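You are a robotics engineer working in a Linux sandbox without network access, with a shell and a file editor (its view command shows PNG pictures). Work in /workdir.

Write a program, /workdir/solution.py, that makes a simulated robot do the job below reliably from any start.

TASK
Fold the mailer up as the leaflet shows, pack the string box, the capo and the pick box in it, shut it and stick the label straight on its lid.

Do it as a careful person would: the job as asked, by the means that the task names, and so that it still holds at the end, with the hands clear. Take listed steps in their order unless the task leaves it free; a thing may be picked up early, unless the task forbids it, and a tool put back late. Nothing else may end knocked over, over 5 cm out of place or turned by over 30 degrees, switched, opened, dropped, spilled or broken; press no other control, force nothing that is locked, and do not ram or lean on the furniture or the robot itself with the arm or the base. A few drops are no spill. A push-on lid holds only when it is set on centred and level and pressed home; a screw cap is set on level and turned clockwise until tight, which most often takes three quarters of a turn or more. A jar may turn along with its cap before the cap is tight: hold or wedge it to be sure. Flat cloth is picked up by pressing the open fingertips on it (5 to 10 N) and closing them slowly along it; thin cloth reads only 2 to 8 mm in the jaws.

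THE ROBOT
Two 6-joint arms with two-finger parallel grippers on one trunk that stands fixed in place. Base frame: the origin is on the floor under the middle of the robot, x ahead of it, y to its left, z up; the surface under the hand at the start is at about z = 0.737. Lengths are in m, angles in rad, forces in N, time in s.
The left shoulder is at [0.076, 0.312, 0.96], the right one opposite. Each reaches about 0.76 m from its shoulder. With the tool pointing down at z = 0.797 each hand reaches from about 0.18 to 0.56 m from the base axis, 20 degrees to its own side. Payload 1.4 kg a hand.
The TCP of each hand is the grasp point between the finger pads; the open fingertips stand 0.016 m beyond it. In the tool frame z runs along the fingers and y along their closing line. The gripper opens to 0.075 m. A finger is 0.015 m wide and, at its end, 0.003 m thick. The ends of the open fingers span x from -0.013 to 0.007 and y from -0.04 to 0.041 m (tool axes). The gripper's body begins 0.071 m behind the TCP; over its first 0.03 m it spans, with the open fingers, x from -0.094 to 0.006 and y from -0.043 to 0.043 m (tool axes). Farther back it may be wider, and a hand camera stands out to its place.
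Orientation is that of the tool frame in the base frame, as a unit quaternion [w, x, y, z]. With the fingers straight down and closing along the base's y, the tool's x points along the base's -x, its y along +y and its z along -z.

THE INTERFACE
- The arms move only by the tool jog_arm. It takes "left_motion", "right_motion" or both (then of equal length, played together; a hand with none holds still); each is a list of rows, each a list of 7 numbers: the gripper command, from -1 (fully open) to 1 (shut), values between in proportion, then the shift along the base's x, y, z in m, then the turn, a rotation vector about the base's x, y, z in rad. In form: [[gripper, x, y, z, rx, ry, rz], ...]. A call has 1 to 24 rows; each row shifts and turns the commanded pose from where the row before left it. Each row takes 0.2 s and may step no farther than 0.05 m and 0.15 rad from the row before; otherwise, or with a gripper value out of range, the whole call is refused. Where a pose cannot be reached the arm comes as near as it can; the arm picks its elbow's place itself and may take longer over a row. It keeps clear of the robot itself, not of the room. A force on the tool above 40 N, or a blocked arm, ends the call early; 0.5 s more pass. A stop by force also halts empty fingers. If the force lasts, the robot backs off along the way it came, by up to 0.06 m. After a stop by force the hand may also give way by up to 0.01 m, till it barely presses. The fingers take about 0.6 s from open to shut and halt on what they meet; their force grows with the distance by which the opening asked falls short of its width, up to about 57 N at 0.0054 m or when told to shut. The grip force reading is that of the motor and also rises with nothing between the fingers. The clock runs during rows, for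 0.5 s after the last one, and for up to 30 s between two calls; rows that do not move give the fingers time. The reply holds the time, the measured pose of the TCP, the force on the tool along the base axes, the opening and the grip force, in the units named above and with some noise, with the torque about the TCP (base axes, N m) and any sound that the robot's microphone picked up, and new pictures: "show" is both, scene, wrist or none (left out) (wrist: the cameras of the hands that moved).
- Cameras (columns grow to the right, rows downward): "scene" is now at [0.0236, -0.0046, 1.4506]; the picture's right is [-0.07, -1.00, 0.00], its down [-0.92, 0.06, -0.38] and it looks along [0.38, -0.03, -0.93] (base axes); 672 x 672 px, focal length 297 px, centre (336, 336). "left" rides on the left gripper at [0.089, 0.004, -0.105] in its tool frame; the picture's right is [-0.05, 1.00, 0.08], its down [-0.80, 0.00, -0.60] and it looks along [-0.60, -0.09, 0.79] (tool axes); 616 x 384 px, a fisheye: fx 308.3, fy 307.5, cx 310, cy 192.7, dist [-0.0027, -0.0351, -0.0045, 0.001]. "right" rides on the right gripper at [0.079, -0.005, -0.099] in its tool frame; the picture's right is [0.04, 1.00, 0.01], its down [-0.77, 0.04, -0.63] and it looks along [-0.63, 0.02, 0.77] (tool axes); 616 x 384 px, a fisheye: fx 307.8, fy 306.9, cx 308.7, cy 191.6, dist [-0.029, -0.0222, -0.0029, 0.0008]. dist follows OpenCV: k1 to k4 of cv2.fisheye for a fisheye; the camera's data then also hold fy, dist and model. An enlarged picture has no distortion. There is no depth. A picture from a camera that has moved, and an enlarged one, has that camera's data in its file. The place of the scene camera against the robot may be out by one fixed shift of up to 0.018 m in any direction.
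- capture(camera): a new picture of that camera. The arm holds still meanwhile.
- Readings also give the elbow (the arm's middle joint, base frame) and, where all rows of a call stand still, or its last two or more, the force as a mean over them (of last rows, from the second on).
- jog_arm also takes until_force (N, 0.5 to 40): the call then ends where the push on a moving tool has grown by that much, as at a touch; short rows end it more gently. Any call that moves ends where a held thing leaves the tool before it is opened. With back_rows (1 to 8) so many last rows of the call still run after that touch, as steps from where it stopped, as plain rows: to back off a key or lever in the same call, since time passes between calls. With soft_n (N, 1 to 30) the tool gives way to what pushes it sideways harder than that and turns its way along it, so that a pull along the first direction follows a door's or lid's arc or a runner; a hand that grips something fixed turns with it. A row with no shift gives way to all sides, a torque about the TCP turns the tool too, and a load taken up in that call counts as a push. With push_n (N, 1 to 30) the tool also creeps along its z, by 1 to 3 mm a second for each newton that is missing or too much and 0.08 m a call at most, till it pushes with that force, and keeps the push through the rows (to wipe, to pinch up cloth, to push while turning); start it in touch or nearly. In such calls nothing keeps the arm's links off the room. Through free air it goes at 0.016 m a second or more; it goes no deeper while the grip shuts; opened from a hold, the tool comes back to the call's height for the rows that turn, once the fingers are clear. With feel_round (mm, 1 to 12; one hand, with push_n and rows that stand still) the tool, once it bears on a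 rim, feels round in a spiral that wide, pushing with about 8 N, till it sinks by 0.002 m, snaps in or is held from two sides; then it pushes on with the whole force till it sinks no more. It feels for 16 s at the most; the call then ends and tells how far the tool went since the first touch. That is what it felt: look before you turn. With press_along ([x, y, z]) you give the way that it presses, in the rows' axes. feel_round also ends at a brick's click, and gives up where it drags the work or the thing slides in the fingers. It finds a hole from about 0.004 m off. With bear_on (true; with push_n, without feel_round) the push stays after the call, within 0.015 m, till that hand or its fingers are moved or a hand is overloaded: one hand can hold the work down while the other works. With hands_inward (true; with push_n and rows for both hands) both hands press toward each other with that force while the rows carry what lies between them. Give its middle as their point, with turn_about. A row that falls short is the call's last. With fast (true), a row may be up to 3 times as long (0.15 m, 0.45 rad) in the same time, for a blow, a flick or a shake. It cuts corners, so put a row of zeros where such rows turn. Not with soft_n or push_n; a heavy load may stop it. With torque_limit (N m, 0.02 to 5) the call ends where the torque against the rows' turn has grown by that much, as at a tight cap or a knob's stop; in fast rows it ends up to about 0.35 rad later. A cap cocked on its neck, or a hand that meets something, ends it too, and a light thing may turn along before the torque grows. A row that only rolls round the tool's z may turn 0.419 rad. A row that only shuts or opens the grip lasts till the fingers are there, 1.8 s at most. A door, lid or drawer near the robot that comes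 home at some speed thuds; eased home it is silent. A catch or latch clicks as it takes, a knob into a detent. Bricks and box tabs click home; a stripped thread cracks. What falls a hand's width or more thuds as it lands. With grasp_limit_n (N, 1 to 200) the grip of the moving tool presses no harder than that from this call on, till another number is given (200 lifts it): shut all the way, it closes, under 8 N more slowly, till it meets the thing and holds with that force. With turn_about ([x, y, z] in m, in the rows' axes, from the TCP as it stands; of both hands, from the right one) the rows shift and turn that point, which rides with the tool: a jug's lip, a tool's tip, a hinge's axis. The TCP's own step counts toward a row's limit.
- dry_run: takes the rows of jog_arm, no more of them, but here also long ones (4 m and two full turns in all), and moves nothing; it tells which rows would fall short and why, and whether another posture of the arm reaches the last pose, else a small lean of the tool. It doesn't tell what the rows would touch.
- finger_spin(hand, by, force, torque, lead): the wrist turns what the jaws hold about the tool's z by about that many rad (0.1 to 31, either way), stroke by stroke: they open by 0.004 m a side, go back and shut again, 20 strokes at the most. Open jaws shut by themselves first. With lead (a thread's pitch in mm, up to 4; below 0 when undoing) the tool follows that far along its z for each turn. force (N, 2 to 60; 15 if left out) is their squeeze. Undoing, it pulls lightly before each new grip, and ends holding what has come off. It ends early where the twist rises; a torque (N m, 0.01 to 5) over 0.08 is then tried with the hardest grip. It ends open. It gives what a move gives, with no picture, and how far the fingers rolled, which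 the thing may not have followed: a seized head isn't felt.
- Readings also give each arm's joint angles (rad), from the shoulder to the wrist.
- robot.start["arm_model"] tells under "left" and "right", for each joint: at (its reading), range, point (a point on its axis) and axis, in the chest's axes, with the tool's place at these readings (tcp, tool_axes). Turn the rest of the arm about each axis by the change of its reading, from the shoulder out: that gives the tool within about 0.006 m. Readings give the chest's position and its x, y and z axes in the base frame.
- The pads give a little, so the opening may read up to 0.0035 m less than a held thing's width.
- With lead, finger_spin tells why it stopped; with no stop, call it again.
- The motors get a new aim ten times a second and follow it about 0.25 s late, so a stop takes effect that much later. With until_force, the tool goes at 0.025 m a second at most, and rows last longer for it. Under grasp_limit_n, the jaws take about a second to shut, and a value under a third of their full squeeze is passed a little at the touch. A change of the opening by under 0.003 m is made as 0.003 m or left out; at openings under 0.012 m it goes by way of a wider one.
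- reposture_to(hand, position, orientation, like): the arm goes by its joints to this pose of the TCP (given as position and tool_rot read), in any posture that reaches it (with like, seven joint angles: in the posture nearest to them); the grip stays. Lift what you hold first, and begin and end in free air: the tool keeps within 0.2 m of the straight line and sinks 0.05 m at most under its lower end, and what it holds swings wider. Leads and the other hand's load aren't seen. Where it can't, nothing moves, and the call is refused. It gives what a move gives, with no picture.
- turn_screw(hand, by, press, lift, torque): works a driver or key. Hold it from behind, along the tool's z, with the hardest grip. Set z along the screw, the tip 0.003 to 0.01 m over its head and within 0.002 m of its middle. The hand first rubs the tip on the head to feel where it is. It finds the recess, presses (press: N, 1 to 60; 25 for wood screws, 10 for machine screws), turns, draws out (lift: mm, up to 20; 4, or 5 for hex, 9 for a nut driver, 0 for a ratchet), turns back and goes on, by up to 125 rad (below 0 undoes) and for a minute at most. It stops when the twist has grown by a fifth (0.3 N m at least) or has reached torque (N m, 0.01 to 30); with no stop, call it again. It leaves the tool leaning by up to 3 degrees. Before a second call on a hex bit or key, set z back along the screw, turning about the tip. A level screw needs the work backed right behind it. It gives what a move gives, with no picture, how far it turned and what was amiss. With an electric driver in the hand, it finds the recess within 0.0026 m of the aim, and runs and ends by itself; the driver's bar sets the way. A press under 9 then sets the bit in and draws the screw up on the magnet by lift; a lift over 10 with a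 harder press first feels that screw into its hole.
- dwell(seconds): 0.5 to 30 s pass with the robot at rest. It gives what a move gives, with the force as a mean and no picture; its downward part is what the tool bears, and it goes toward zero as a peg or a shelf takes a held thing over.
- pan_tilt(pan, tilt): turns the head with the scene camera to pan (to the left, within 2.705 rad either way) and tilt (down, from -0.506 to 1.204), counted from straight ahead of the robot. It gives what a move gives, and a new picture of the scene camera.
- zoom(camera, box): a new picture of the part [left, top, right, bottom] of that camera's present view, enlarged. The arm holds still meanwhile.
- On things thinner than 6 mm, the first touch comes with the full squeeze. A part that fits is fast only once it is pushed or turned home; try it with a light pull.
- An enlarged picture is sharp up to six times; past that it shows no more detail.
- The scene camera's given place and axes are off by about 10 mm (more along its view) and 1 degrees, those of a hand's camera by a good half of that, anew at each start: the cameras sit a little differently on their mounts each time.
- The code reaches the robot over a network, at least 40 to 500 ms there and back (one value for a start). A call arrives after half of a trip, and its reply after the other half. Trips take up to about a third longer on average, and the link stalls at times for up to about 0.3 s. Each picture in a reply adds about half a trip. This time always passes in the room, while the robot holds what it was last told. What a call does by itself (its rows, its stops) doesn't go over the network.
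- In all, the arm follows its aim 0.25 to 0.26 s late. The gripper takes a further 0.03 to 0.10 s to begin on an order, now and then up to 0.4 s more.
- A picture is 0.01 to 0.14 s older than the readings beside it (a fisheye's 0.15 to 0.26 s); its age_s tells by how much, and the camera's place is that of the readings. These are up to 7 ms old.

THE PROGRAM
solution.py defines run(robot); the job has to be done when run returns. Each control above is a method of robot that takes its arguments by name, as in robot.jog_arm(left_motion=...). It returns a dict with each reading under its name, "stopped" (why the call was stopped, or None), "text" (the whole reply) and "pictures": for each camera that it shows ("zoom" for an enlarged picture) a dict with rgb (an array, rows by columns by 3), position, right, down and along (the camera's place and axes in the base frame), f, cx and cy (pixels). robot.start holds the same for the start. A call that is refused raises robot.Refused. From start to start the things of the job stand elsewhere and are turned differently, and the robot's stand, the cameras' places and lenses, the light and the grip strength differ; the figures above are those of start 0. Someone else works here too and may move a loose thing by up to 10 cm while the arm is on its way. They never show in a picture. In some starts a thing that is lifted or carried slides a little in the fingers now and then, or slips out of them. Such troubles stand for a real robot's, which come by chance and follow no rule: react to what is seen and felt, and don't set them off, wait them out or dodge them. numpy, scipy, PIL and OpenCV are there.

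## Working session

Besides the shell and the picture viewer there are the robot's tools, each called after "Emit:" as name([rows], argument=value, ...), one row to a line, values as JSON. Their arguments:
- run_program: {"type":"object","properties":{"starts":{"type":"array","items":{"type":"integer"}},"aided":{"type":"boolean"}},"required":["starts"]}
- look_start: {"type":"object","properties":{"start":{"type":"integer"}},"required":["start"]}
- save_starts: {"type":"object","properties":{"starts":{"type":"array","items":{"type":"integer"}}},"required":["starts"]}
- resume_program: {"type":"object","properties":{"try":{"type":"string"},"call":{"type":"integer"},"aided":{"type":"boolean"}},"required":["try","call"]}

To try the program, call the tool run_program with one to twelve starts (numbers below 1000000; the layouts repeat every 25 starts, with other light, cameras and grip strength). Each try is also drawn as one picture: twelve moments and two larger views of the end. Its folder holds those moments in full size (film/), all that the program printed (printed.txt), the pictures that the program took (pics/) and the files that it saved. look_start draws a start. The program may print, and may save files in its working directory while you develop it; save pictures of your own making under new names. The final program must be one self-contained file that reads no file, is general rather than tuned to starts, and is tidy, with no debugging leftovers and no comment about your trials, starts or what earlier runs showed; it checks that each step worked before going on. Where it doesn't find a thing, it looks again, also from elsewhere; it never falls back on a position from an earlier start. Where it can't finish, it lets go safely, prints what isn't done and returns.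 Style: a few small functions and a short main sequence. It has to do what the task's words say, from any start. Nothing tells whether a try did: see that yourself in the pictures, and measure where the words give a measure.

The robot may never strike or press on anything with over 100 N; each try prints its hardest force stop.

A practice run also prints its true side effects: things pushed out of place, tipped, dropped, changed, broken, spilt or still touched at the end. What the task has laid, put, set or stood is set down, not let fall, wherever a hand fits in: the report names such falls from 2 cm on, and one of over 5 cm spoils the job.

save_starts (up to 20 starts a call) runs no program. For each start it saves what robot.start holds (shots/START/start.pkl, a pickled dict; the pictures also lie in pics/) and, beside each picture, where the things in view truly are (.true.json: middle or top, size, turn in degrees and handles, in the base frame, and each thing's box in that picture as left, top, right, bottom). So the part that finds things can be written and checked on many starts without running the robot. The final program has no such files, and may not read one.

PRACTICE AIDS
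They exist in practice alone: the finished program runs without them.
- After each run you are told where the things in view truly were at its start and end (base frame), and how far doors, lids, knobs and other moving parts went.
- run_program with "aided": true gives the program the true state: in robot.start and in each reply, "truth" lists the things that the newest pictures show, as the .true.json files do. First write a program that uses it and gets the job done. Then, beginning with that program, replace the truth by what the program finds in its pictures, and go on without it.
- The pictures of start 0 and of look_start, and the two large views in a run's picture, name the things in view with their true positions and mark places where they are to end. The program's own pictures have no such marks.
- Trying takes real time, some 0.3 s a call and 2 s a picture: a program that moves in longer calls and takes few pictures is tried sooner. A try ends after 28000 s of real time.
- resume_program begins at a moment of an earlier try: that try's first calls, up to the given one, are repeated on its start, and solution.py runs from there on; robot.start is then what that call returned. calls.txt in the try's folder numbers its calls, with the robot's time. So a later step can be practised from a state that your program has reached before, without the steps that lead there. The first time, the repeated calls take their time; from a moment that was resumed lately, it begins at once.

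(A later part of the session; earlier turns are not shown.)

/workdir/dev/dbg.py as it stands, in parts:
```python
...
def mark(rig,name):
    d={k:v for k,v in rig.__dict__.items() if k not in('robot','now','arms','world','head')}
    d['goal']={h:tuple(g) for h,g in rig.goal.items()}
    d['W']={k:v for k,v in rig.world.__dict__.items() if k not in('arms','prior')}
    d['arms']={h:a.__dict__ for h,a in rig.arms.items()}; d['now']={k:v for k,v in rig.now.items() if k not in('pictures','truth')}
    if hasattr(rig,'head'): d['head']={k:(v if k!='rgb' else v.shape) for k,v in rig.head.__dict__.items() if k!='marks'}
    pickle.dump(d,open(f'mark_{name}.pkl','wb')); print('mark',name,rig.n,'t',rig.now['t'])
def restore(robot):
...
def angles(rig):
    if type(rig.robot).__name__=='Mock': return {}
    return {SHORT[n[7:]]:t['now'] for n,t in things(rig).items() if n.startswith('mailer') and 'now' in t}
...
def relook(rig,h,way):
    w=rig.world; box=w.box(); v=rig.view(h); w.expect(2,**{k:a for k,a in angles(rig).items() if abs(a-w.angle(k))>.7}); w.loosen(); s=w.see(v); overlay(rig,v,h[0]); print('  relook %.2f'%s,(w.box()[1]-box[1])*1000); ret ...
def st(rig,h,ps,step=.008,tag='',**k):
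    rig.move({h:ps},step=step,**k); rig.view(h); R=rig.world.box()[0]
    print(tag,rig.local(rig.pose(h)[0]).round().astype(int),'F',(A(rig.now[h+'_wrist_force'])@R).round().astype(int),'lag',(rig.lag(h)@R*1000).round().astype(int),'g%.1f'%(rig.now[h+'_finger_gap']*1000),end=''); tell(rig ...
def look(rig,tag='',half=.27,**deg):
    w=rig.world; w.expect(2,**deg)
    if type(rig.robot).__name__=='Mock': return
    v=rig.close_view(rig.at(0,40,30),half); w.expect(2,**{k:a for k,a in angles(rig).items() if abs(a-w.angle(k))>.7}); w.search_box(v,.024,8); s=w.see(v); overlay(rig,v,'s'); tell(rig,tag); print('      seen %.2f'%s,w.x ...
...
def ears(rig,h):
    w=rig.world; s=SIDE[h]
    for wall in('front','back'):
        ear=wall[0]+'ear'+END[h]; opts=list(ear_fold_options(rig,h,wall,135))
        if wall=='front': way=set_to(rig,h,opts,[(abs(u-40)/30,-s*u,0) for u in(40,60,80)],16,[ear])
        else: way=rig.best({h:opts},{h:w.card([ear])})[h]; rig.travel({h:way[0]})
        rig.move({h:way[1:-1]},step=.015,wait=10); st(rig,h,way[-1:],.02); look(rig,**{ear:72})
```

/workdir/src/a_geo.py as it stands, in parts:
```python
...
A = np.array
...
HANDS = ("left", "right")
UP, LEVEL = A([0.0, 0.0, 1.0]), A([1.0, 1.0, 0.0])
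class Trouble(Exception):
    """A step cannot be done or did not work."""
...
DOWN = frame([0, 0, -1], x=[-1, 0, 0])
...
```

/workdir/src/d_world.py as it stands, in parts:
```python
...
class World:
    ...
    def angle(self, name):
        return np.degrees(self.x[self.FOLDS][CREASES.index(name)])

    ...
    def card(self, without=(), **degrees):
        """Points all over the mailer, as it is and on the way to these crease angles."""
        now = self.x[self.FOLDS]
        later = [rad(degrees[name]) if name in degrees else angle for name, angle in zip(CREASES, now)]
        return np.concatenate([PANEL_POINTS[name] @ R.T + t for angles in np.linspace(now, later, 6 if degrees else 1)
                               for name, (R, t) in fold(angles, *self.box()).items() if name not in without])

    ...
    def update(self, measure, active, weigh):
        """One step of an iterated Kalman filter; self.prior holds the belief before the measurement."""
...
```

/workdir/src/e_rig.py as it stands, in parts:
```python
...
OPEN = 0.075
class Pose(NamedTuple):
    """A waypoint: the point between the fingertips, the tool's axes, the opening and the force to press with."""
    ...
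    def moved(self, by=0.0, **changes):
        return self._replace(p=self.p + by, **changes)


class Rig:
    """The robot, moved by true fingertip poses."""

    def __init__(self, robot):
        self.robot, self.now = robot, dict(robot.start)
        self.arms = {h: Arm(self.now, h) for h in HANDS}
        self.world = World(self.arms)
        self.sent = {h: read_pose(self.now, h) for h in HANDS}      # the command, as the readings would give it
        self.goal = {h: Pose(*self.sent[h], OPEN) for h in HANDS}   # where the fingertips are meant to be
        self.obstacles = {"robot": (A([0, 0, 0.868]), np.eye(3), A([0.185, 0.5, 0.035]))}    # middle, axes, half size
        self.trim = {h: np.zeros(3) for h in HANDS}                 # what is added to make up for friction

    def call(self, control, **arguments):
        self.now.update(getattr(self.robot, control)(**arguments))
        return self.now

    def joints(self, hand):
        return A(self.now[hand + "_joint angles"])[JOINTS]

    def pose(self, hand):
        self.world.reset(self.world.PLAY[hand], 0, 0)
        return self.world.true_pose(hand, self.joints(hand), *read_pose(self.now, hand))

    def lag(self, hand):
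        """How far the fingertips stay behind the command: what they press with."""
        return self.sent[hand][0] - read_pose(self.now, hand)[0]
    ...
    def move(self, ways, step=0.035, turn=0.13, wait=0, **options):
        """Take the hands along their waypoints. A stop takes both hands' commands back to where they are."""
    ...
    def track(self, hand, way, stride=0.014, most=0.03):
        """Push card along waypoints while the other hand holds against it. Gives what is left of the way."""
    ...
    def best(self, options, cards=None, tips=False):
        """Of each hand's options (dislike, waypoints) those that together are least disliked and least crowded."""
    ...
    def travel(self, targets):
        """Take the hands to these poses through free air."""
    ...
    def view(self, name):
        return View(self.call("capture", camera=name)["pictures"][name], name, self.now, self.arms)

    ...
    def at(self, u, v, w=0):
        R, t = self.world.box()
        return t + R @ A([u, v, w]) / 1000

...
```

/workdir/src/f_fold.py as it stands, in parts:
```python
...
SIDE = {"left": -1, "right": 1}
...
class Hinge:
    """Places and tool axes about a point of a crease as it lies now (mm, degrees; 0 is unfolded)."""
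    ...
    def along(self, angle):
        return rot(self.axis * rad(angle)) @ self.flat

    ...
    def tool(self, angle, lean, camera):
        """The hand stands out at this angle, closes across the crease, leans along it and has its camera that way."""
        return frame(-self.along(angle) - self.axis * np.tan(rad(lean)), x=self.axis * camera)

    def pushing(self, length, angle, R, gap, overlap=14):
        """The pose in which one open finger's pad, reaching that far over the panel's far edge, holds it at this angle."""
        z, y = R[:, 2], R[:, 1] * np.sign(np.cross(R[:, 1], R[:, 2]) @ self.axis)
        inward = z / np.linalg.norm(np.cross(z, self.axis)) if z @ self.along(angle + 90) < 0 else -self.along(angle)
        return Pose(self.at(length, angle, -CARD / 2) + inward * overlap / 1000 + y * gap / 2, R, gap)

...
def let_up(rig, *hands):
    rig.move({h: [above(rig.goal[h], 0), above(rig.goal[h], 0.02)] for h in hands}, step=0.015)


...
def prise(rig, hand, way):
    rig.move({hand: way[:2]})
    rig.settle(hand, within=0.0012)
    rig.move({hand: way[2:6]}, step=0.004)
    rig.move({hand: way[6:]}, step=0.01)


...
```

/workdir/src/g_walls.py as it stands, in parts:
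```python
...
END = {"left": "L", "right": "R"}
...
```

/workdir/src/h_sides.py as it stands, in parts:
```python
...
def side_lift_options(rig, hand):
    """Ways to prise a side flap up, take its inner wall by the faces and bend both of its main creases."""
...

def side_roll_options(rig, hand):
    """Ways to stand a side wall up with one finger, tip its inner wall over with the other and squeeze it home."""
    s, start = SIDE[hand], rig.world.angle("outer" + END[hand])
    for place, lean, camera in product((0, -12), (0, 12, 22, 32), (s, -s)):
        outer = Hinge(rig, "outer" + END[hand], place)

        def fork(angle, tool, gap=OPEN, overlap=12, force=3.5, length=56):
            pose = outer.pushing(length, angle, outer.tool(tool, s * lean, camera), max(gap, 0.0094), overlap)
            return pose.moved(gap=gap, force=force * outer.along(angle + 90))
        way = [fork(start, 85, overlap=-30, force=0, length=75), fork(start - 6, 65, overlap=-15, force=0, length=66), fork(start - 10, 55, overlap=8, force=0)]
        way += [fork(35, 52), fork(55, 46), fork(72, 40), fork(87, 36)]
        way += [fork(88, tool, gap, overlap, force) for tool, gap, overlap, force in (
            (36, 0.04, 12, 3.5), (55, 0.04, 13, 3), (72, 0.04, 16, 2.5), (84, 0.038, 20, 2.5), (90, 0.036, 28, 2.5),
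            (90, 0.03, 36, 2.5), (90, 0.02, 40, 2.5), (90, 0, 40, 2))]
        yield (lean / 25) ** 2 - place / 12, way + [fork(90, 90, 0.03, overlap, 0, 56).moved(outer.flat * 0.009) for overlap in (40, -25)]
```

```bash
cd /workdir && head -c 1500 runs/057*/printed.txt; python3 m.py 057 500 3 0-400:left 0-400:zoom
```

```text
above [-93   1  79] F [1 0 0] lag [-2 -1  1] g0.0  256  box [426  36 751 -89   0] back=84 bearR=-7 fearL=90 fearR=-8 front=84 innerL=109 outerL=90 topL=70
above [-93   2  79] F [0 1 0] lag [-2 -2  1] g40.0  258   
 ['stopped', 'text', 't', 'chest position', 'chest axes', 'head pan, tilt', 'arm_model', '3.71 times; it has an f, cx and cy of its own', 'taken', '3.69 times; it has an f, cx and cy of its own', '3.67 times; it has an f, cx and cy of its own', '4.94 times; it has an f, cx and cy of its own', 'stopped in row 17 (left hand)', 'stopped in row 3 (left hand)', 'truth', 'pictures', '14.30 times; it has an f, cx and cy of its own']
3 [-96  -5  64] F [ 0 -1  8] lag [ -3  -6 -12] g40.0  264   
 
8 [-96  -6  63] F [ 0  0 11] lag [ -7 -20 -27] g39.7  267   
 
14 [-96  -6  62] F [ 0  0 17] lag [-12 -39 -42] g39.7  270   
t: 395.7
left_position: [0.4128, 0.137, 0.8244]
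left_tool_rot: [0.069, 0.699, 0.708, 0.073]
left_wrist_force: [-0.4, -1.4, 26.4]
left_mean force: [0.13, -0.07, 26.28]
left_wrist_torque: [-0.16, 0.46, 0.01]
left_finger_gap: 0.0394
left_finger_force: 0.0
left_joint angles: [0.576, 0.525, 0.0, 1.819, 0.632, 1.686, -0.99]
left_elbow: [0.1881, 0.217, 1.1881]
right_position: [0.4159, 0.0081, 0.7725]
right_tool_rot: [0.204, 0.25, 0.923, 0.21]
right_wrist_force: [0.4, -3.4, 16.1]
right_mean force: [0.87, -2.23, 16.77]
right_wrist_torque: [0.06, 0.01, 0.0]
right_finger_gap: 0.0
right_finger_force: 35.8
right_joint angles: [0.649, 0.649, 0.0, 1.995, -0.094, 1.634, 1.161runs/057_start13 12 (1500, 1622)
```

View /tmp/a.png

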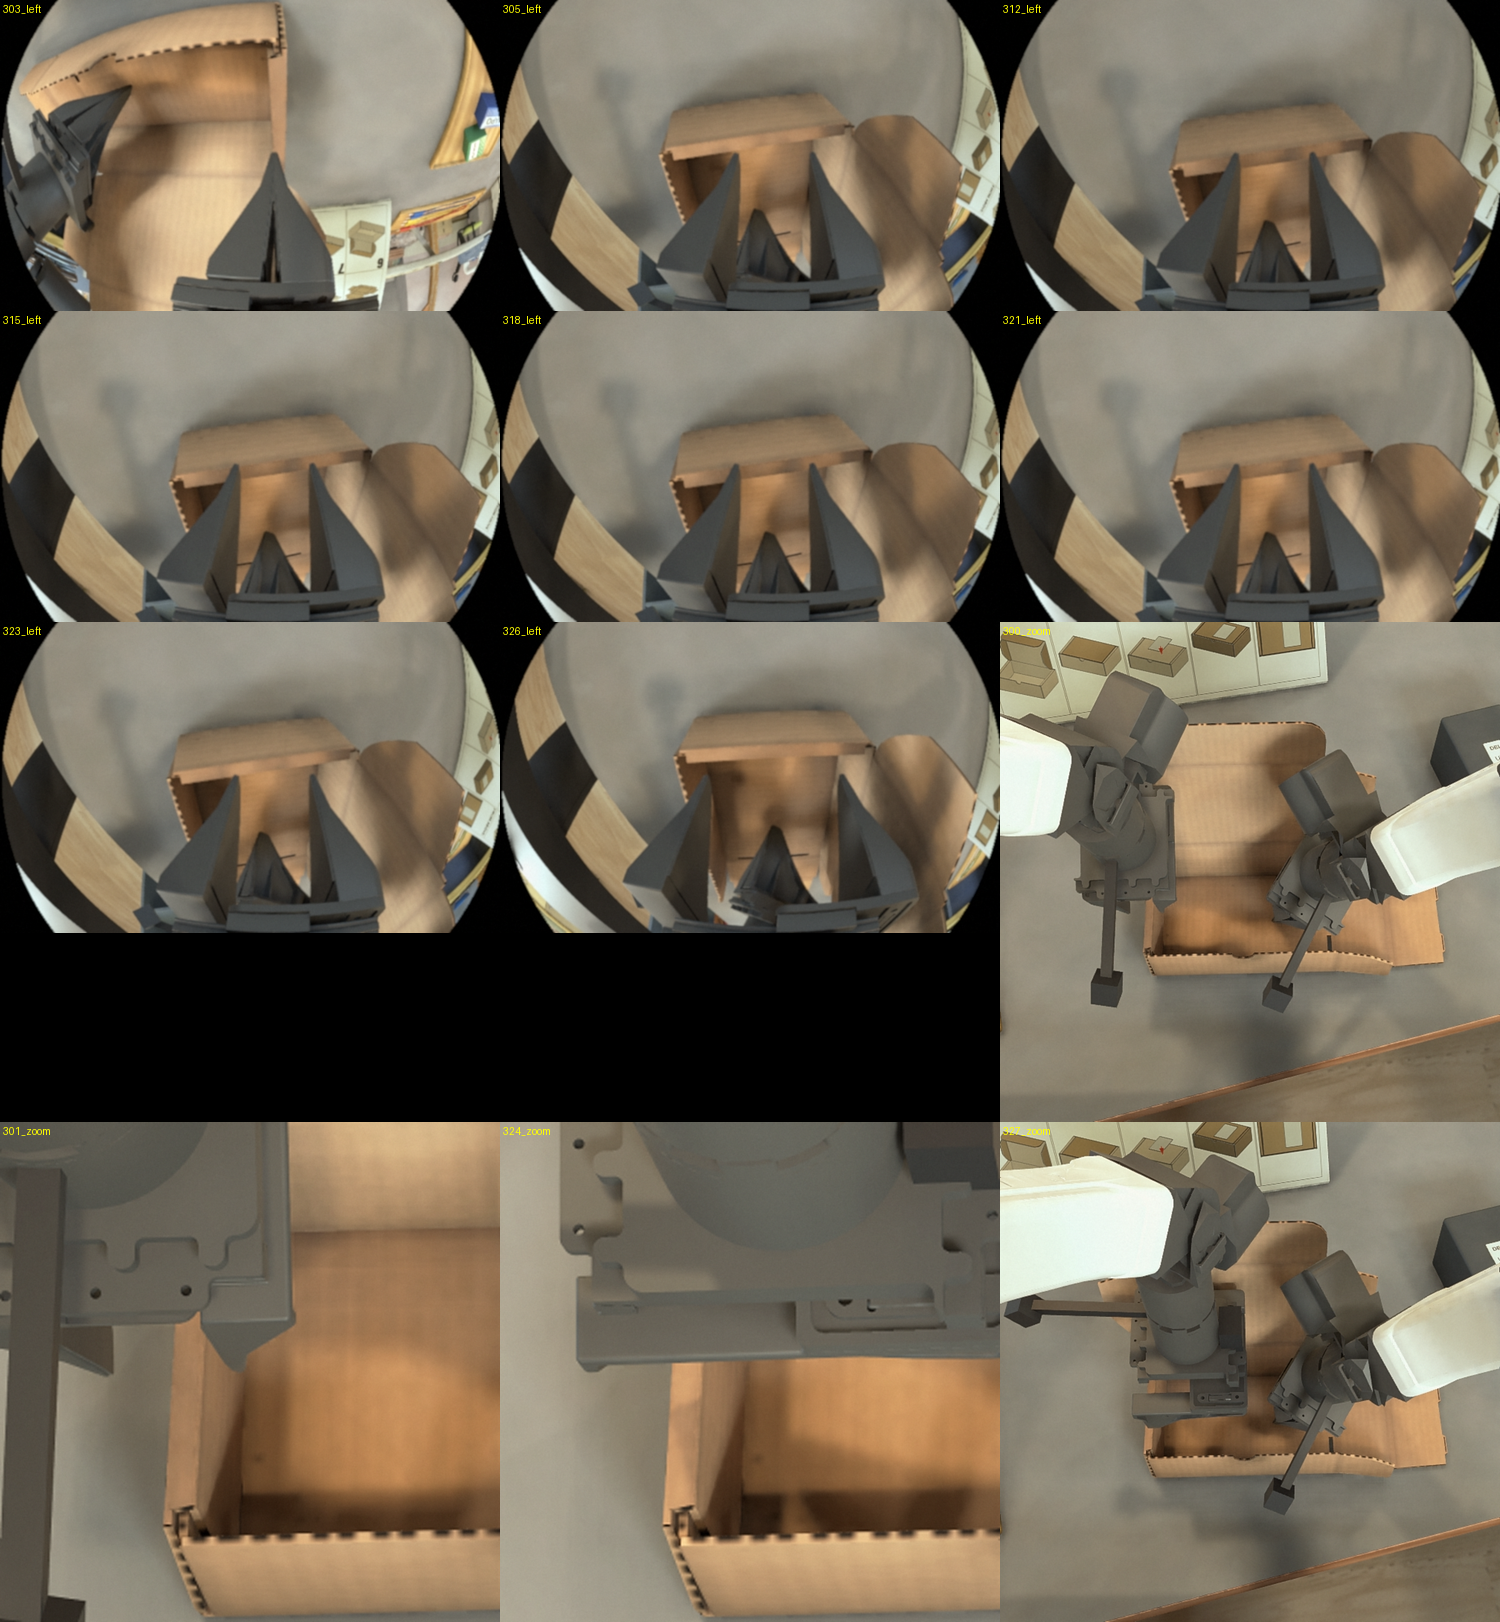

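```bash
cd /workdir && cat > dev/x19.py <<'E'
def run(robot):
    rig=restore(robot); w=rig.world; L,R=HANDS; h=L; s=-1
    outer=Hinge(rig,'outerL',-12); Rt=outer.tool(99,s*22,s)
    def P(u,z,f=0): return Pose(rig.at(s*(u+20),-5,z+3),Rt,.04,f*outer.flat)
    st(rig,L,[P(78,70),P(82,10)],.015,'down')
    for f in(2,4,6,8):
        st(rig,L,[P(90.4,10,f)],tag=f,wait=4); print({k:v for k,v in angles(rig).items() if k in('outerL','topL','innerL')})
    st(rig,L,[P(82,10),P(78,70)],.02,'above',wait=3)
    look(rig); mark(rig,'pressed')
E
./mo x19 056 rolled
```

```text
resume 056_start13 call 253
mock calls 12 t 10.400000000000002
```

Emit:
resume_program(try="056_start13", call=253, aided=true)

```text
start 13: the program ran to its end; ended at 389 s after 13 calls; force stops 0; side effects: pa mailer is still touched; picture: runs/058_start13/film.png
truly, at the start (base frame, m): mailer middle [0.399, 0.083, 0.751], turned -89.0 degrees; string box middle [0.335, 0.376, 0.764], turned -79.0 degrees; mailer inside top [0.403, 0.083, 0.753], turned -89.0 degrees; capo middle [0.419, 0.398, 0.765], turned -76.0 degrees; pick box middle [0.491, 0.401, 0.765], turned -145.0 degrees; label middle [0.572, -0.274, 0.825], turned -74.0 degrees; mailer right front ear middle [0.313, -0.04, 0.751], turned to -0.0 degrees (shut 90.0, open 0.0); mailer left inner wall middle [0.397, 0.27, 0.751], turned to 0.0 degrees (shut 90.0, open 0.0); mailer left wall top middle [0.398, 0.24, 0.751], turned to 0.0 degrees (shut 90.0, open 0.0); mailer front wall middle [0.31, 0.082, 0.751], turned to 0.0 degrees (shut 90.0, open 0.0); mailer left front ear middle [0.31, 0.204, 0.751], turned to -0.0 degrees (shut 90.0, open 0.0); mailer left outer wall middle [0.398, 0.209, 0.751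], turned to 0.0 degrees (shut 90.0, open 0.0); spares tray middle [0.419, 0.398, 0.755], turned -76.0 degrees; mailer right outer wall middle [0.4, -0.043, 0.751], turned to 0.0 degrees (shut 90.0, open 0.0); mailer right wall top middle [0.401, -0.074, 0.751], turned to 0.0 degrees (shut 90.0, open 0.0); mailer right inner wall middle [0.401, -0.104, 0.751], turned to 0.0 degrees (shut 90.0, open 0.0)
truly, at the end (base frame, m): mailer middle [0.426, 0.04, 0.751], turned -90.0 degrees; string box middle [0.335, 0.376, 0.764], turned -79.0 degrees; mailer inside top [0.43, 0.04, 0.753], turned -90.0 degrees; capo middle [0.419, 0.398, 0.765], turned -76.0 degrees; pick box middle [0.491, 0.401, 0.765], turned -145.0 degrees; label middle [0.572, -0.274, 0.825], turned -74.0 degrees; mailer left wall top middle [0.425, 0.135, 0.807], turned to 69.5 degrees (shut 90.0, open 0.0); mailer left inner wall middle [0.425, 0.131, 0.781], turned to 109.1 degrees (shut 90.0, open 0.0); mailer left outer wall middle [0.425, 0.138, 0.779], turned to 89.8 degrees (shut 90.0, open 0.0); mailer left front ear middle [0.388, 0.135, 0.78], turned to 89.5 degrees (shut 90.0, open 0.0); mailer left back ear middle [0.463, 0.135, 0.78], turned to 89.5 degrees (shut 90.0, open 0.0); mailer front wall middle [0.361, 0.04, 0.778], turned to 83.9 degrees (shut 90.0, open 0.0); mailer back wall middle [0.49, 0.04, 0.779], turned to 83.6 degrees (shut 90.0, open 0.0); mailer right outer wall middle [0.426, -0.086, 0.751], turned to 0.2 degrees (shut 90.0, open 0.0); mailer left lid wing middle [0.494, 0.147, 0.867], turned to -0.9 degrees (shut 90.0, open 0.0); mailer right front ear middle [0.358, -0.082, 0.777], turned to -7.7 degrees (shut 90.0, open 0.0)
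truly, parts that move: mailer right front ear turns from 90 (shut) to 0 (open) degrees: -0 at the start, -7.7 to -0 on the way, -7.7 at the end; mailer left inner wall turns from 90 (shut) to 0 (open) degrees: 0 at the start, 0 to 109.1 on the way, 109.1 at the end; mailer left wall top turns from 90 (shut) to 0 (open) degrees: 0 at the start, 0 to 69.6 on the way, 69.5 at the end; mailer front wall turns from 90 (shut) to 0 (open) degrees: 0 at the start, 0 to 83.9 on the way, 83.9 at the end; mailer left front ear turns from 90 (shut) to 0 (open) degrees: -0 at the start, -0 to 89.6 on the way, 89.5 at the end; mailer left outer wall turns from 90 (shut) to 0 (open) degrees: 0 at the start, 0 to 89.8 on the way, 89.8 at the end; mailer right outer wall turns from 90 (shut) to 0 (open) degrees: 0 at the start, 0 to 0.3 on the way, 0.2 at the end; mailer right wall top turns from 90 (shut) to 0 (open) degrees: 0 at the start, 0 to 0 on the way, 0 at the end
down [-99  -3  14] F [ 0 -1  1] lag [-3 -2 -1] g39.4  255  box [426  36 751 -89   0] back=84 bearL=90 bearR=-7 fearL=90 fearR=-8 front=84 innerL=109 outerL=90 topL=70
2 [-109   -6   11] F [1 0 0] lag [-14  -3   1] g39.7  257   
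{'outerL': 89.8, 'innerL': 108.7, 'topL': 69.6}
4 [-110   -6   11] F [ 4  0 -1] lag [-26  -7  -1] g39.7  259   
{'outerL': 89.8, 'innerL': 108.8, 'topL': 69.6}
6 [-111   -6   11] F [5 0 0] lag [-37 -12  -1] g39.7  261   
{'outerL': 89.8, 'innerL': 108.8, 'topL': 69.6}
8 [-116   -7   11] F [6 0 2] lag [-44 -16  -2] g40.0  263  box [426  40 751 -90   0] 
{'outerL': 89.8, 'innerL': 109.1, 'topL': 69.5}
above [-97  -6  67] F [0 0 0] lag [-1  1  6] g39.4  265   
  266   
      seen 0.87 [421.9  35.7 751.2] -90.9
mark pressed 266 t 387.9
```

```bash
cd /workdir && cat > dev/x19.py <<'E'
def run(robot):
    rig=restore(robot); w=rig.world; L,R=HANDS; h=L; s=-1
    outer=Hinge(rig,'outerL',-16)
    def fork(angle, tool, gap=OPEN, overlap=12, force=2.5, length=56):
        pose = outer.pushing(length, angle, outer.tool(tool, s * 18, s), max(gap, 0.0094), overlap)
        return pose.moved(gap=gap, force=force * outer.along(angle + 90))
    def an(): print('    ',[angles(rig).get(k) for k in('outerL','topL','innerL')])
    st(rig,h,[fork(90,90,.03,-20,0).moved(outer.flat*.009),fork(90,90,.03,48,0).moved(outer.flat*.009)],.015,'down')
    p=fork(90,90,0,48,0)
    for tool in(90,95,100,106):
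        st(rig,h,[p._replace(R=outer.tool(tool,s*18,s))],tag=tool,wait=6); an()
    st(rig,h,[p._replace(R=outer.tool(100,s*18,s),gap=.02)],wait=4); an()
    st(rig,h,[fork(90,90,.03,40,0).moved(outer.flat*.009)],wait=3); st(rig,h,[fork(90,90,.03,-25,0).moved(outer.flat*.009)],.02); an(); look(rig); mark(rig,'rolled')
E
./mo x19 056 rolled
```

```text
resume 056_start13 call 253
mock calls 16 t 13.600000000000001
```

Emit:
resume_program(try="056_start13", call=253, aided=true)

```text
start 13: the program crashed; ended at 388 s after 11 calls; force stops 1, the hardest at 58 N; side effects: pa mailer is still touched; pa mailer left side is still touched; pa mailer flap is still touched; picture: runs/059_start13/film.png
truly, at the start (base frame, m): mailer middle [0.399, 0.083, 0.751], turned -89.0 degrees; string box middle [0.335, 0.376, 0.764], turned -79.0 degrees; mailer inside top [0.403, 0.083, 0.753], turned -89.0 degrees; capo middle [0.419, 0.398, 0.765], turned -76.0 degrees; pick box middle [0.491, 0.401, 0.765], turned -145.0 degrees; label middle [0.572, -0.274, 0.825], turned -74.0 degrees; mailer right front ear middle [0.313, -0.04, 0.751], turned to -0.0 degrees (shut 90.0, open 0.0); mailer left inner wall middle [0.397, 0.27, 0.751], turned to 0.0 degrees (shut 90.0, open 0.0); mailer left wall top middle [0.398, 0.24, 0.751], turned to 0.0 degrees (shut 90.0, open 0.0); mailer front wall middle [0.31, 0.082, 0.751], turned to 0.0 degrees (shut 90.0, open 0.0); mailer left front ear middle [0.31, 0.204, 0.751], turned to -0.0 degrees (shut 90.0, open 0.0); mailer left outer wall middle [0.398, 0.209, 0.751], turned to 0.0 degrees (shut 90.0, open 0.0); spares tray middle [0.419, 0.398, 0.755], turned -76.0 degrees; mailer right outer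 wall middle [0.4, -0.043, 0.751], turned to 0.0 degrees (shut 90.0, open 0.0); mailer right wall top middle [0.401, -0.074, 0.751], turned to 0.0 degrees (shut 90.0, open 0.0); mailer right inner wall middle [0.401, -0.104, 0.751], turned to 0.0 degrees (shut 90.0, open 0.0)
truly, at the end (base frame, m): mailer middle [0.431, 0.033, 0.754], turned -92.0 degrees; string box middle [0.335, 0.376, 0.764], turned -79.0 degrees; mailer inside top [0.435, 0.033, 0.755], turned -92.0 degrees; capo middle [0.419, 0.398, 0.765], turned -76.0 degrees; pick box middle [0.491, 0.401, 0.765], turned -145.0 degrees; label middle [0.572, -0.274, 0.825], turned -74.0 degrees; mailer left inner wall middle [0.436, 0.125, 0.783], turned to 99.5 degrees (shut 90.0, open 0.0); mailer left outer wall middle [0.436, 0.132, 0.781], turned to 89.6 degrees (shut 90.0, open 0.0); mailer left front ear middle [0.401, 0.13, 0.783], turned to 89.5 degrees (shut 90.0, open 0.0); mailer left wall top middle [0.437, 0.128, 0.809], turned to 79.7 degrees (shut 90.0, open 0.0); mailer left back ear middle [0.473, 0.127, 0.78], turned to 89.5 degrees (shut 90.0, open 0.0); mailer front wall middle [0.37, 0.036, 0.783], turned to 86.7 degrees (shut 90.0, open 0.0); mailer back wall middle [0.496, 0.031, 0.779], turned to 85.6 degrees (shut 90.0, open 0.0); mailer right outer wall middle [0.426, -0.093, 0.754], turned to 0.5 degrees (shut 90.0, open 0.0); mailer right front ear middle [0.361, -0.086, 0.782], turned to -7.6 degrees (shut 90.0, open 0.0); mailer right back ear middle [0.494, -0.091, 0.777], turned to -6.8 degrees (shut 90.0, open 0.0)
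truly, parts that move: mailer right front ear turns from 90 (shut) to 0 (open) degrees: -0 at the start, -7.7 to -0 on the way, -7.6 at the end; mailer left inner wall turns from 90 (shut) to 0 (open) degrees: 0 at the start, 0 to 109.9 on the way, 99.5 at the end; mailer left wall top turns from 90 (shut) to 0 (open) degrees: 0 at the start, 0 to 79.7 on the way, 79.7 at the end; mailer front wall turns from 90 (shut) to 0 (open) degrees: 0 at the start, 0 to 86.7 on the way, 86.7 at the end; mailer left front ear turns from 90 (shut) to 0 (open) degrees: -0 at the start, -0 to 90 on the way, 89.5 at the end; mailer left outer wall turns from 90 (shut) to 0 (open) degrees: 0 at the start, 0 to 90.5 on the way, 89.6 at the end; mailer right outer wall turns from 90 (shut) to 0 (open) degrees: 0 at the start, 0 to 4.8 on the way, 0.5 at the end; mailer right wall top turns from 90 (shut) to 0 (open) degrees: 0 at the start, 0 to 0 on the way, 0 at the end
down [-91  -1  10] F [0 0 1] lag [-3  1 -1] g30.4  255  box [426  36 751 -89   0] back=83 bearL=90 bearR=-7 fearL=90 fearR=-8 front=84 innerL=109 outerL=90 topL=70
90 [-94  -1  10] F [-1 -1  5] lag [-1  1  0] g8.3  257   
     [90.0, 70.2, 109.9]
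95 [-93  -1  10] F [-3 -1  0] lag [-2  0 -1] g9.0  259   topL=72
     [90.4, 72.0, 108.2]
100 [-93   2  18] F [-6 -2  3] lag [-2 -2 -9] g9.6  261  box [428  36 756 -90   3] innerL=107 outerR=3 topL=74
     [90.5, 73.6, 106.7]
106 [-94   4  25] F [-9 -4  7] lag [ -2  -5 -16] g11.8  263  box [429  36 759 -91   5] innerL=102 outerR=5 topL=79
     [90.5, 79.0, 101.5]
  ! 264 stopped in row 2 (right hand): the force on the tool passed its limit at 58 N (the readings are from after the stop); the commanded pose is now the measured one ['heard: click..heard: click, click', 'stopped in r..its limit at 58 N (the readings are from after the stop); the commanded pose is now the measured one']
Traceback (most recent call last):
  File "solution.py", line 1162, in run
    st(rig,h,[p._replace(R=outer.tool(100,s*18,s),gap=.02)],wait=4); an()
    ~~^^^^^^^^^^^^^^^^^^^^^^^^^^^^^^^^^^^^^^^^^^^^^^^^^^^^^^^^^^^^^
  File "solution.py", line 1088, in st
    rig.move({h:ps},step=step,**k); rig.view(h); R=rig.world.box()[0]
    ~~~~~~~~^^^^^^^^^^^^^^^^^^^^^^
  File "solution.py", line 643, in move
    raise Trouble("an arm was stopped on its way")
<run_path>.Trouble: an arm was stopped on its way
```

```bash
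cd /workdir && cat > dev/x17.py <<'E'
def run(robot):
    rig=restore(robot); w=rig.world; L,R=HANDS; h=L; s=-1
    outer=Hinge(rig,'outerL',-16)
    def fork(angle, tool, gap=OPEN, overlap=12, force=2.5, length=56):
        pose = outer.pushing(length, angle, outer.tool(tool, s * 20, s), max(gap, 0.0094), overlap)
        return pose.moved(gap=gap, force=force * outer.along(angle + 90))
    def an(): print('    ',[angles(rig).get(k) for k in('outerL','topL','innerL')])
    rig.trim[h]*=0
    st(rig,h,[fork(84,36,.04),fork(84,55,.04,13),fork(84,72,.04,16),fork(85,84,.04,22),fork(86,90,.036,32),fork(87,90,.032,44)],.008,'roll',wait=2)
    for k in range(6):
        st(rig,h,[fork(88,92,0,50,1)],.008,'sq',wait=4); g=rig.now[h+'_finger_gap']; an()
        rig.move({h:[fork(88,92,g+.012,50,1)]},step=.008,wait=1); c='click' in rig.now['text']; rig.view(h); an()
        if c: break
    st(rig,h,[fork(90,90,.03,40,0).moved(outer.flat*.009)],wait=3); st(rig,h,[fork(90,90,.03,-25,0).moved(outer.flat*.009)],.02); an(); look(rig); mark(rig,'rolled')
E
./mo x17 053 raised
```

```text
resume 053_start13 call 212
mock calls 30 t 21.900000000000002
```

Emit:
resume_program(try="053_start13", call=212, aided=true)

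```text
start 13: the program ran to its end; ended at 357 s after 32 calls; force stops 0; side effects: pa mailer is still touched; picture: runs/060_start13/film.png
truly, at the start (base frame, m): mailer middle [0.399, 0.083, 0.751], turned -89.0 degrees; string box middle [0.335, 0.376, 0.764], turned -79.0 degrees; mailer inside top [0.403, 0.083, 0.753], turned -89.0 degrees; capo middle [0.419, 0.398, 0.765], turned -76.0 degrees; pick box middle [0.491, 0.401, 0.765], turned -145.0 degrees; label middle [0.572, -0.274, 0.825], turned -74.0 degrees; mailer right front ear middle [0.313, -0.04, 0.751], turned to -0.0 degrees (shut 90.0, open 0.0); mailer left inner wall middle [0.397, 0.27, 0.751], turned to 0.0 degrees (shut 90.0, open 0.0); mailer left wall top middle [0.398, 0.24, 0.751], turned to 0.0 degrees (shut 90.0, open 0.0); mailer front wall middle [0.31, 0.082, 0.751], turned to 0.0 degrees (shut 90.0, open 0.0); mailer left front ear middle [0.31, 0.204, 0.751], turned to -0.0 degrees (shut 90.0, open 0.0); mailer left outer wall middle [0.398, 0.209, 0.751], turned to 0.0 degrees (shut 90.0, open 0.0); spares tray middle [0.419, 0.398, 0.755], turned -76.0 degrees; mailer right outer wall middle [0.4, -0.043, 0.751], turned to 0.0 degrees (shut 90.0, open 0.0); mailer right wall top middle [0.401, -0.074, 0.751], turned to 0.0 degrees (shut 90.0, open 0.0); mailer right inner wall middle [0.401, -0.104, 0.751], turned to 0.0 degrees (shut 90.0, open 0.0)
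truly, at the end (base frame, m): mailer middle [0.427, 0.037, 0.751], turned -89.0 degrees; string box middle [0.335, 0.376, 0.764], turned -79.0 degrees; mailer inside top [0.431, 0.037, 0.753], turned -89.0 degrees; capo middle [0.419, 0.398, 0.765], turned -76.0 degrees; pick box middle [0.491, 0.401, 0.765], turned -145.0 degrees; label middle [0.572, -0.274, 0.825], turned -74.0 degrees; mailer left wall top middle [0.425, 0.133, 0.807], turned to 75.0 degrees (shut 90.0, open 0.0); mailer left front ear middle [0.388, 0.132, 0.78], turned to 89.4 degrees (shut 90.0, open 0.0); mailer left inner wall middle [0.426, 0.125, 0.781], turned to 95.8 degrees (shut 90.0, open 0.0); mailer left outer wall middle [0.425, 0.136, 0.779], turned to 89.0 degrees (shut 90.0, open 0.0); mailer front wall middle [0.362, 0.036, 0.778], turned to 83.4 degrees (shut 90.0, open 0.0); mailer back wall middle [0.492, 0.038, 0.779], turned to 83.2 degrees (shut 90.0, open 0.0); mailer right outer wall middle [0.429, -0.089, 0.751], turned to 0.1 degrees (shut 90.0, open 0.0); mailer left back ear middle [0.463, 0.133, 0.78], turned to 89.4 degrees (shut 90.0, open 0.0); mailer right front ear middle [0.361, -0.086, 0.777], turned to -7.7 degrees (shut 90.0, open 0.0); mailer left lid wing middle [0.495, 0.146, 0.867], turned to -0.9 degrees (shut 90.0, open 0.0)
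truly, parts that move: mailer right front ear turns from 90 (shut) to 0 (open) degrees: -0 at the start, -7.7 to -0 on the way, -7.7 at the end; mailer left inner wall turns from 90 (shut) to 0 (open) degrees: 0 at the start, -0.6 to 121.6 on the way, 95.8 at the end; mailer left wall top turns from 90 (shut) to 0 (open) degrees: 0 at the start, 0 to 75 on the way, 75 at the end; mailer front wall turns from 90 (shut) to 0 (open) degrees: 0 at the start, 0 to 83.4 on the way, 83.4 at the end; mailer left front ear turns from 90 (shut) to 0 (open) degrees: -0 at the start, -0 to 93.2 on the way, 89.4 at the end; mailer left outer wall turns from 90 (shut) to 0 (open) degrees: 0 at the start, 0 to 90.9 on the way, 89 at the end; mailer right outer wall turns from 90 (shut) to 0 (open) degrees: 0 at the start, 0 to 0.1 on the way, 0.1 at the end; mailer right wall top turns from 90 (shut) to 0 (open) degrees: 0 at the start, 0 to 0 on the way, 0 at the end
  ! 213 stopped in row 19 (left hand): the held thing left the tool; the commanded pose is now the measured one ['stopped in r..pped in row 19 (left hand): the held thing left the tool; the commanded pose is now the measured one']
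roll [-78  -3  35] F [-3 -5 13] lag [  7   7 -18] g33.3  215  box [427  36 751 -89   0] back=77 bearL=93 bearR=-7 fearL=93 fearR=-8 front=77 innerL=99 outerL=91 topL=36
sq [-87  -1  33] F [-4 -7 20] lag [ -6   5 -25] g23.0  217   back=79 bearL=89 fearL=89 front=79 innerL=112 outerL=89 topL=38
     [89.3, 38.2, 112.4]
     [88.7, 51.6, 99.8]
sq [-92   5   6] F [-1 -1  2] lag [-1 -1  3] g8.6  221   back=82 front=82 innerL=122 topL=58
     [90.4, 57.8, 121.6]
     [89.7, 64.6, 102.9]
sq [-93   6   6] F [-2  0  2] lag [ 0 -2  2] g8.6  225   front=83 innerL=111 topL=69
     [90.4, 68.9, 111.2]
     [89.8, 69.5, 108.9]
sq [-93   5   6] F [-1  1  1] lag [ 0 -1  3] g8.3  229   
     [90.4, 69.0, 111.1]
     [89.6, 69.9, 106.6]
sq [-93   6   6] F [-1  1  3] lag [ 1 -2  3] g8.3  233   
     [90.4, 68.6, 111.4]
     [89.2, 72.8, 99.8]
sq [-93   5   6] F [-1 -1  3] lag [ 0 -1  3] g8.3  237   
     [90.4, 67.9, 112.1]
     [89.1, 74.9, 96.0]
 [-91   1  12] F [1 0 0] lag [-3 -3  5] g30.4  241   innerL=96 topL=75
 [-91 -24  77] F [ 0  0 -1] lag [-2 -1  5] g30.4  243   
     [89.0, 75.0, 95.8]
  244   
      seen 0.85 [423.1  33.  751.2] -90.1
mark rolled 244 t 355.8
```

```bash
cd /workdir && cat > dev/x17.py <<'E'
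def run(robot):
    rig=restore(robot); w=rig.world; L,R=HANDS; h=L; s=-1
    outer=Hinge(rig,'outerL',-16)
    def fork(angle, tool, gap=OPEN, overlap=12, force=2.5, length=56):
        pose = outer.pushing(length, angle, outer.tool(tool, s * 20, s), max(gap, 0.0094), overlap)
        return pose.moved(gap=gap, force=force * outer.along(angle + 90))
    def an(): print('    ',[angles(rig).get(k) for k in('outerL','topL','innerL')])
    rig.trim[h]*=0
    st(rig,h,[fork(84,36,.04),fork(84,55,.04,13),fork(84,72,.04,16),fork(85,84,.044,22),fork(86,90,.044,32),fork(87,90,.04,42)],.008,'roll',wait=2)
    for k in range(6):
        st(rig,h,[fork(88,90,0,42,1)],.008,'sq',wait=4,grasp_limit_n=22); g=rig.now[h+'_finger_gap']; an()
        if g<.012: break
        rig.move({h:[fork(88,90,g+.016,42,1)]},step=.008,wait=1); rig.view(h); an()
    mark(rig,'squeezed')
    for f in(10,16,22):
        st(rig,h,[fork(90,93,0,50,0).moved(force=-f*UP)],.012,f,wait=3); an()
    st(rig,h,[fork(90,93,0,50,0)],.012,'unload'); an()
    st(rig,h,[fork(90,90,.03,48,0).moved(outer.flat*.005)],wait=3); st(rig,h,[fork(90,90,.03,-25,0).moved(outer.flat*.005)],.02); an(); look(rig); mark(rig,'rolled')
E
./mo x17 053 raised
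```

```text
resume 053_start13 call 212
mock calls 16 t 14.600000000000003
```

Emit:
resume_program(try="053_start13", call=212, aided=true)

```text
start 13: the program ran to its end; ended at 364 s after 38 calls; force stops 0; side effects: pa mailer is still touched; picture: runs/061_start13/film.png
truly, at the start (base frame, m): mailer middle [0.399, 0.083, 0.751], turned -89.0 degrees; string box middle [0.335, 0.376, 0.764], turned -79.0 degrees; mailer inside top [0.403, 0.083, 0.753], turned -89.0 degrees; capo middle [0.419, 0.398, 0.765], turned -76.0 degrees; pick box middle [0.491, 0.401, 0.765], turned -145.0 degrees; label middle [0.572, -0.274, 0.825], turned -74.0 degrees; mailer right front ear middle [0.313, -0.04, 0.751], turned to -0.0 degrees (shut 90.0, open 0.0); mailer left inner wall middle [0.397, 0.27, 0.751], turned to 0.0 degrees (shut 90.0, open 0.0); mailer left wall top middle [0.398, 0.24, 0.751], turned to 0.0 degrees (shut 90.0, open 0.0); mailer front wall middle [0.31, 0.082, 0.751], turned to 0.0 degrees (shut 90.0, open 0.0); mailer left front ear middle [0.31, 0.204, 0.751], turned to -0.0 degrees (shut 90.0, open 0.0); mailer left outer wall middle [0.398, 0.209, 0.751], turned to 0.0 degrees (shut 90.0, open 0.0); spares tray middle [0.419, 0.398, 0.755], turned -76.0 degrees; mailer right outer wall middle [0.4, -0.043, 0.751], turned to 0.0 degrees (shut 90.0, open 0.0); mailer right wall top middle [0.401, -0.074, 0.751], turned to 0.0 degrees (shut 90.0, open 0.0); mailer right inner wall middle [0.401, -0.104, 0.751], turned to 0.0 degrees (shut 90.0, open 0.0)
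truly, at the end (base frame, m): mailer middle [0.427, 0.036, 0.751], turned -90.0 degrees; string box middle [0.335, 0.376, 0.764], turned -79.0 degrees; mailer inside top [0.431, 0.036, 0.753], turned -90.0 degrees; capo middle [0.419, 0.398, 0.765], turned -76.0 degrees; pick box middle [0.491, 0.401, 0.765], turned -145.0 degrees; label middle [0.572, -0.274, 0.825], turned -74.0 degrees; mailer left wall top middle [0.426, 0.131, 0.807], turned to 83.7 degrees (shut 90.0, open 0.0); mailer left front ear middle [0.391, 0.13, 0.778], turned to 89.5 degrees (shut 90.0, open 0.0); mailer front wall middle [0.364, 0.035, 0.778], turned to 87.5 degrees (shut 90.0, open 0.0); mailer left inner wall middle [0.426, 0.127, 0.78], turned to 95.5 degrees (shut 90.0, open 0.0); mailer left outer wall middle [0.426, 0.134, 0.779], turned to 89.5 degrees (shut 90.0, open 0.0); mailer back wall middle [0.489, 0.036, 0.779], turned to 87.4 degrees (shut 90.0, open 0.0); mailer right outer wall middle [0.428, -0.09, 0.751], turned to 0.2 degrees (shut 90.0, open 0.0); mailer left lid wing middle [0.487, 0.143, 0.868], turned to -0.9 degrees (shut 90.0, open 0.0); mailer right front ear middle [0.361, -0.087, 0.777], turned to -7.7 degrees (shut 90.0, open 0.0); mailer right back ear middle [0.494, -0.086, 0.777], turned to -6.9 degrees (shut 90.0, open 0.0)
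truly, parts that move: mailer right front ear turns from 90 (shut) to 0 (open) degrees: -0 at the start, -7.7 to -0 on the way, -7.7 at the end; mailer left inner wall turns from 90 (shut) to 0 (open) degrees: 0 at the start, -0.6 to 109.8 on the way, 95.5 at the end; mailer left wall top turns from 90 (shut) to 0 (open) degrees: 0 at the start, 0 to 83.7 on the way, 83.7 at the end; mailer front wall turns from 90 (shut) to 0 (open) degrees: 0 at the start, 0 to 87.5 on the way, 87.5 at the end; mailer left front ear turns from 90 (shut) to 0 (open) degrees: -0 at the start, -0 to 93 on the way, 89.5 at the end; mailer left outer wall turns from 90 (shut) to 0 (open) degrees: 0 at the start, 0 to 90.4 on the way, 89.5 at the end; mailer right outer wall turns from 90 (shut) to 0 (open) degrees: 0 at the start, 0 to 0.2 on the way, 0.2 at the end; mailer right wall top turns from 90 (shut) to 0 (open) degrees: 0 at the start, 0 to 0 on the way, 0 at the end
  ! 213 stopped in row 19 (left hand): the held thing left the tool; the commanded pose is now the measured one ['stopped in r..pped in row 19 (left hand): the held thing left the tool; the commanded pose is now the measured one']
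roll [-74  -1  32] F [-3 -4 10] lag [  8   4 -13] g39.0  215  box [427  35 751 -90   0] back=77 bearL=91 bearR=-7 fearL=91 fearR=-8 front=77 innerL=94 outerL=90 topL=39
sq [-82   1  32] F [-1 -3  9] lag [ -9   0 -15] g29.4  217   bearL=89 fearL=89 innerL=106
     [88.9, 37.6, 106.3]
     [87.7, 51.8, 83.2]
sq [-81   2  13] F [2 1 1] lag [-9 -1  4] g31.4  221   back=79 front=79 topL=46
     [89.0, 45.8, 107.3]
     [87.3, 61.5, 72.1]
sq [-85   4  13] F [0 2 1] lag [-6 -3  4] g23.4  225   topL=56
     [89.1, 56.3, 107.7]
     [87.9, 67.5, 77.8]
sq [-90   4  14] F [-1 -1  0] lag [-1 -3  2] g12.5  229   back=82 front=82 innerL=110 topL=68
     [89.9, 68.1, 109.6]
     [88.4, 75.8, 81.5]
sq [-90   4  15] F [-2  0  5] lag [-1 -3  2] g12.8  233   innerL=105 topL=70
     [89.6, 70.1, 105.2]
     [89.8, 69.6, 108.8]
sq [-92   0  12] F [1 0 1] lag [1 1 5] g9.0  237   innerL=110
     [89.9, 70.3, 109.8]
mark squeezed 237 t 351.8
10 [-92  -1  10] F [-1 -2 14] lag [-18 -30 -30] g9.0  239   innerL=105 topL=75
     [90.3, 74.9, 105.4]
  ! 240 None ['heard: click..heard: click, click']
16 [-93  -1   9] F [-1 -2 20] lag [-26 -49 -43] g9.0  241   back=84 front=86 innerL=100 topL=81
     [90.3, 80.8, 99.7]
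22 [-94  -4   2] F [-1 -1 23] lag [-32 -67 -49] g9.0  243   innerL=98 topL=83
     [90.4, 83.0, 97.5]
unload [-92   1   5] F [-1 -2  0] lag [-6  2  2] g9.0  245   
     [90.3, 83.6, 96.9]
 [-89   1   6] F [1 1 0] lag [0 0 4] g29.8  247   innerL=96
 [-88 -24  78] F [ 1  2 -1] lag [-2 -1  4] g29.8  249   back=87
     [89.5, 83.7, 95.5]
  250   
      seen 0.86 [423.4  31.  751.2] -90.9
mark rolled 250 t 363.6
```

```bash
cd /workdir && python3 - <<'E'
s=open('src/h_sides.py').read()
i=s.index('def side_roll_options')
s=s[:i]+'''def side_roll_options(rig, hand):
    """Ways to stand a side wall up with one finger, tip its inner wall over with the other and squeeze it home."""
    s, start = SIDE[hand], rig.world.angle("outer" + END[hand])
    for place, lean, camera in product((-6, -16), (12, 20, 28), (s, -s)):
        outer = Hinge(rig, "outer" + END[hand], place)

        def fork(angle, tool, gap=OPEN, overlap=12, force=3.5, length=56):
            pose = outer.pushing(length, angle, outer.tool(tool, s * lean, camera), max(gap, 0.0094), overlap)
            return pose.moved(gap=gap, force=force * outer.along(angle + 90))
        way = [fork(start, 85, overlap=-30, force=0, length=75), fork(start - 6, 65, overlap=-15, force=0, length=66), fork(start - 10, 55, overlap=8, force=0)]
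        way += [fork(35, 52), fork(55, 46), fork(72, 40), fork(85, 36)]
        way += [fork(angle, tool, gap, overlap, 2.5) for angle, tool, gap, overlap in (
            (84, 36, 0.04, 12), (84, 55, 0.04, 13), (84, 72, 0.04, 16), (85, 84, 0.044, 22), (86, 90, 0.044, 32), (87, 90, 0.04, 42))]
        way += [fork(88, 90, 0, 42, 1), fork(90, 93, 0, 50, 0)]
        yield (lean / 25) ** 2 - place / 20, way + [fork(90, 90, 0.03, overlap, 0).moved(outer.flat * 0.008) for overlap in (48, -25)]


def press_home(rig, hand, squeeze, deep):
    """Work the inner wall in over the ears, then stroke it down till its tabs click into the floor."""
    for attempt in range(8):
        rig.move({hand: [squeeze]}, step=0.008, wait=4, grasp_limit_n=200)
        gap = rig.gap(hand)
        if gap < 0.012:
            rig.move({hand: [squeeze, deep.moved(force=-18 * UP)]}, step=0.012, wait=4, grasp_limit_n=22)
            rig.move({hand: [deep]}, step=0.015)
            if rig.heard("click"):
                return
        rig.move({hand: [squeeze.moved(gap=gap + 0.016)]}, step=0.008, wait=1, grasp_limit_n=200)
    raise Trouble("a side wall does not click in")
'''
open('src/h_sides.py','w').write(s)
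s=open('src/e_rig.py').read()
s=s.replace('''        self.now.update(getattr(self.robot, control)(**arguments))
        return self.now
''','''        self.now.update(getattr(self.robot, control)(**arguments))
        self.sounds += "".join(re.findall(r"heard:.*", self.now["text"]))
        return self.now

    def heard(self, sound):
        """How often this was heard since the last asking."""
        count, self.sounds = self.sounds.count(sound), ""
        return count

    def gap(self, hand):
        return self.now[hand + "_finger_gap"]
''')
s=s.replace('''    """The robot, moved by true fingertip poses."""
''','''    """The robot, moved by true fingertip poses."""

    sounds = ""
''')
open('src/e_rig.py','w').write(s)
E
cat >> dev/dbg.py <<'E'
def MOCK(rig): return type(rig.robot).__name__=='Mock'
def side(rig,h):
    w=rig.world; flap=[n+END[h] for n in('outer','top','inner')]
    way=rig.best({h:list(side_lift_options(rig,h))},{h:w.card(flap)})[h]
    rig.travel({h:way[0]}); way=relook(rig,h,way); prise(rig,h,way[:12]); rig.call('dwell',seconds=1.5); rig.trim[h]*=0
    st(rig,h,way[12:16],.02,'off'); st(rig,h,way[16:23],.012,'top',wait=15); st(rig,h,way[23:30],.02,'over'); st(rig,h,way[30:31],.012,'pinch',wait=3); assert MOCK(rig) or rig.gap(h)>.001; st(rig,h,way[31:34],.01,'lift',wait=10)
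    st(rig,h,way[34:],.012,'open'); look(rig,**{flap[0]:28,flap[1]:66}); mark(rig,'lifted')
    way=rig.best({h:list(side_roll_options(rig,h))},{h:w.card(flap+[e+END[h] for e in('fear','bear')])})[h]
    st(rig,h,way[:3],.02,'under'); rig.track(h,way[3:7]); rig.trim[h]*=0
    st(rig,h,way[7:-4],.008,'roll',wait=2); mark(rig,'roll')
    try: press_home(rig,h,*way[-4:-2])
    except Trouble as e: print(e)
    st(rig,h,way[-2:-1],wait=3,grasp_limit_n=200); st(rig,h,way[-1:],.02); look(rig,**{flap[0]:90,flap[1]:84,flap[2]:96}); mark(rig,'rolled')
E
cat > dev/x20.py <<'E'
def run(robot):
    rig=restore(robot); w=rig.world; L,R=HANDS
    rig.move({L:[rig.goal[L]]},grasp_limit_n=200); let_up(rig,R); ears(rig,R); mark(rig,'ears'); side(rig,R); let_up(rig,L)
    park={'left':Pose(A([.26,.36,.93]),DOWN,OPEN),'right':Pose(A([.26,-.36,.93]),DOWN,OPEN)}
    rig.travel(park); look(rig); mark(rig,'tray')
E
./mo x20 061 rolled
```

```text
resume 061_start13 call 250
  plan cost 0.7 room 19 0.3s r d0.4 [ 140 -111   61] tilt 25@-27 cam@-147 | l d0.2 [-40   0  23] tilt 15@-149 cam@150
  why r 56 cost 41.6 d1.0 slack 542@9/5 table 24@1/5 robot 19@0/28 feeder -15@0/22 card -3@9/21 | [125  32  28] tilt 40@-27 cam@-143 > [107   9  63] tilt 40@-27 cam@-143
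  why r 29 cost 43.3 d0.4 slack 564@9/5 table 31@1/5 robot 19@0/28 feeder -3@2/22 card -14@9/21 | [125  32  28] tilt 25@-27 cam@-147 > [99 14 70] tilt 25@-27 cam@-147
  why r 57 cost 52.2 d1.0 slack 984@0/4 table 29@1/3 robot 19@0/28 feeder -15@2/22 card -10@9/21 | [125  32  28] tilt 40@-27 cam@-118 > [105  10  63] tilt 40@-27 cam@-118
  why r 62 cost 67.2 d1.0 slack 383@0/5 table 29@1/2 robot 19@0/28 feeder -13@1/26 card -16@1/22 | [132  36  28] tilt 40@-27 cam@37 > [106  10  63] tilt 40@-27 cam@37
ERROR Trouble('the arms have no room for this move') [('run', 1191), ('ears', 1172)]
```

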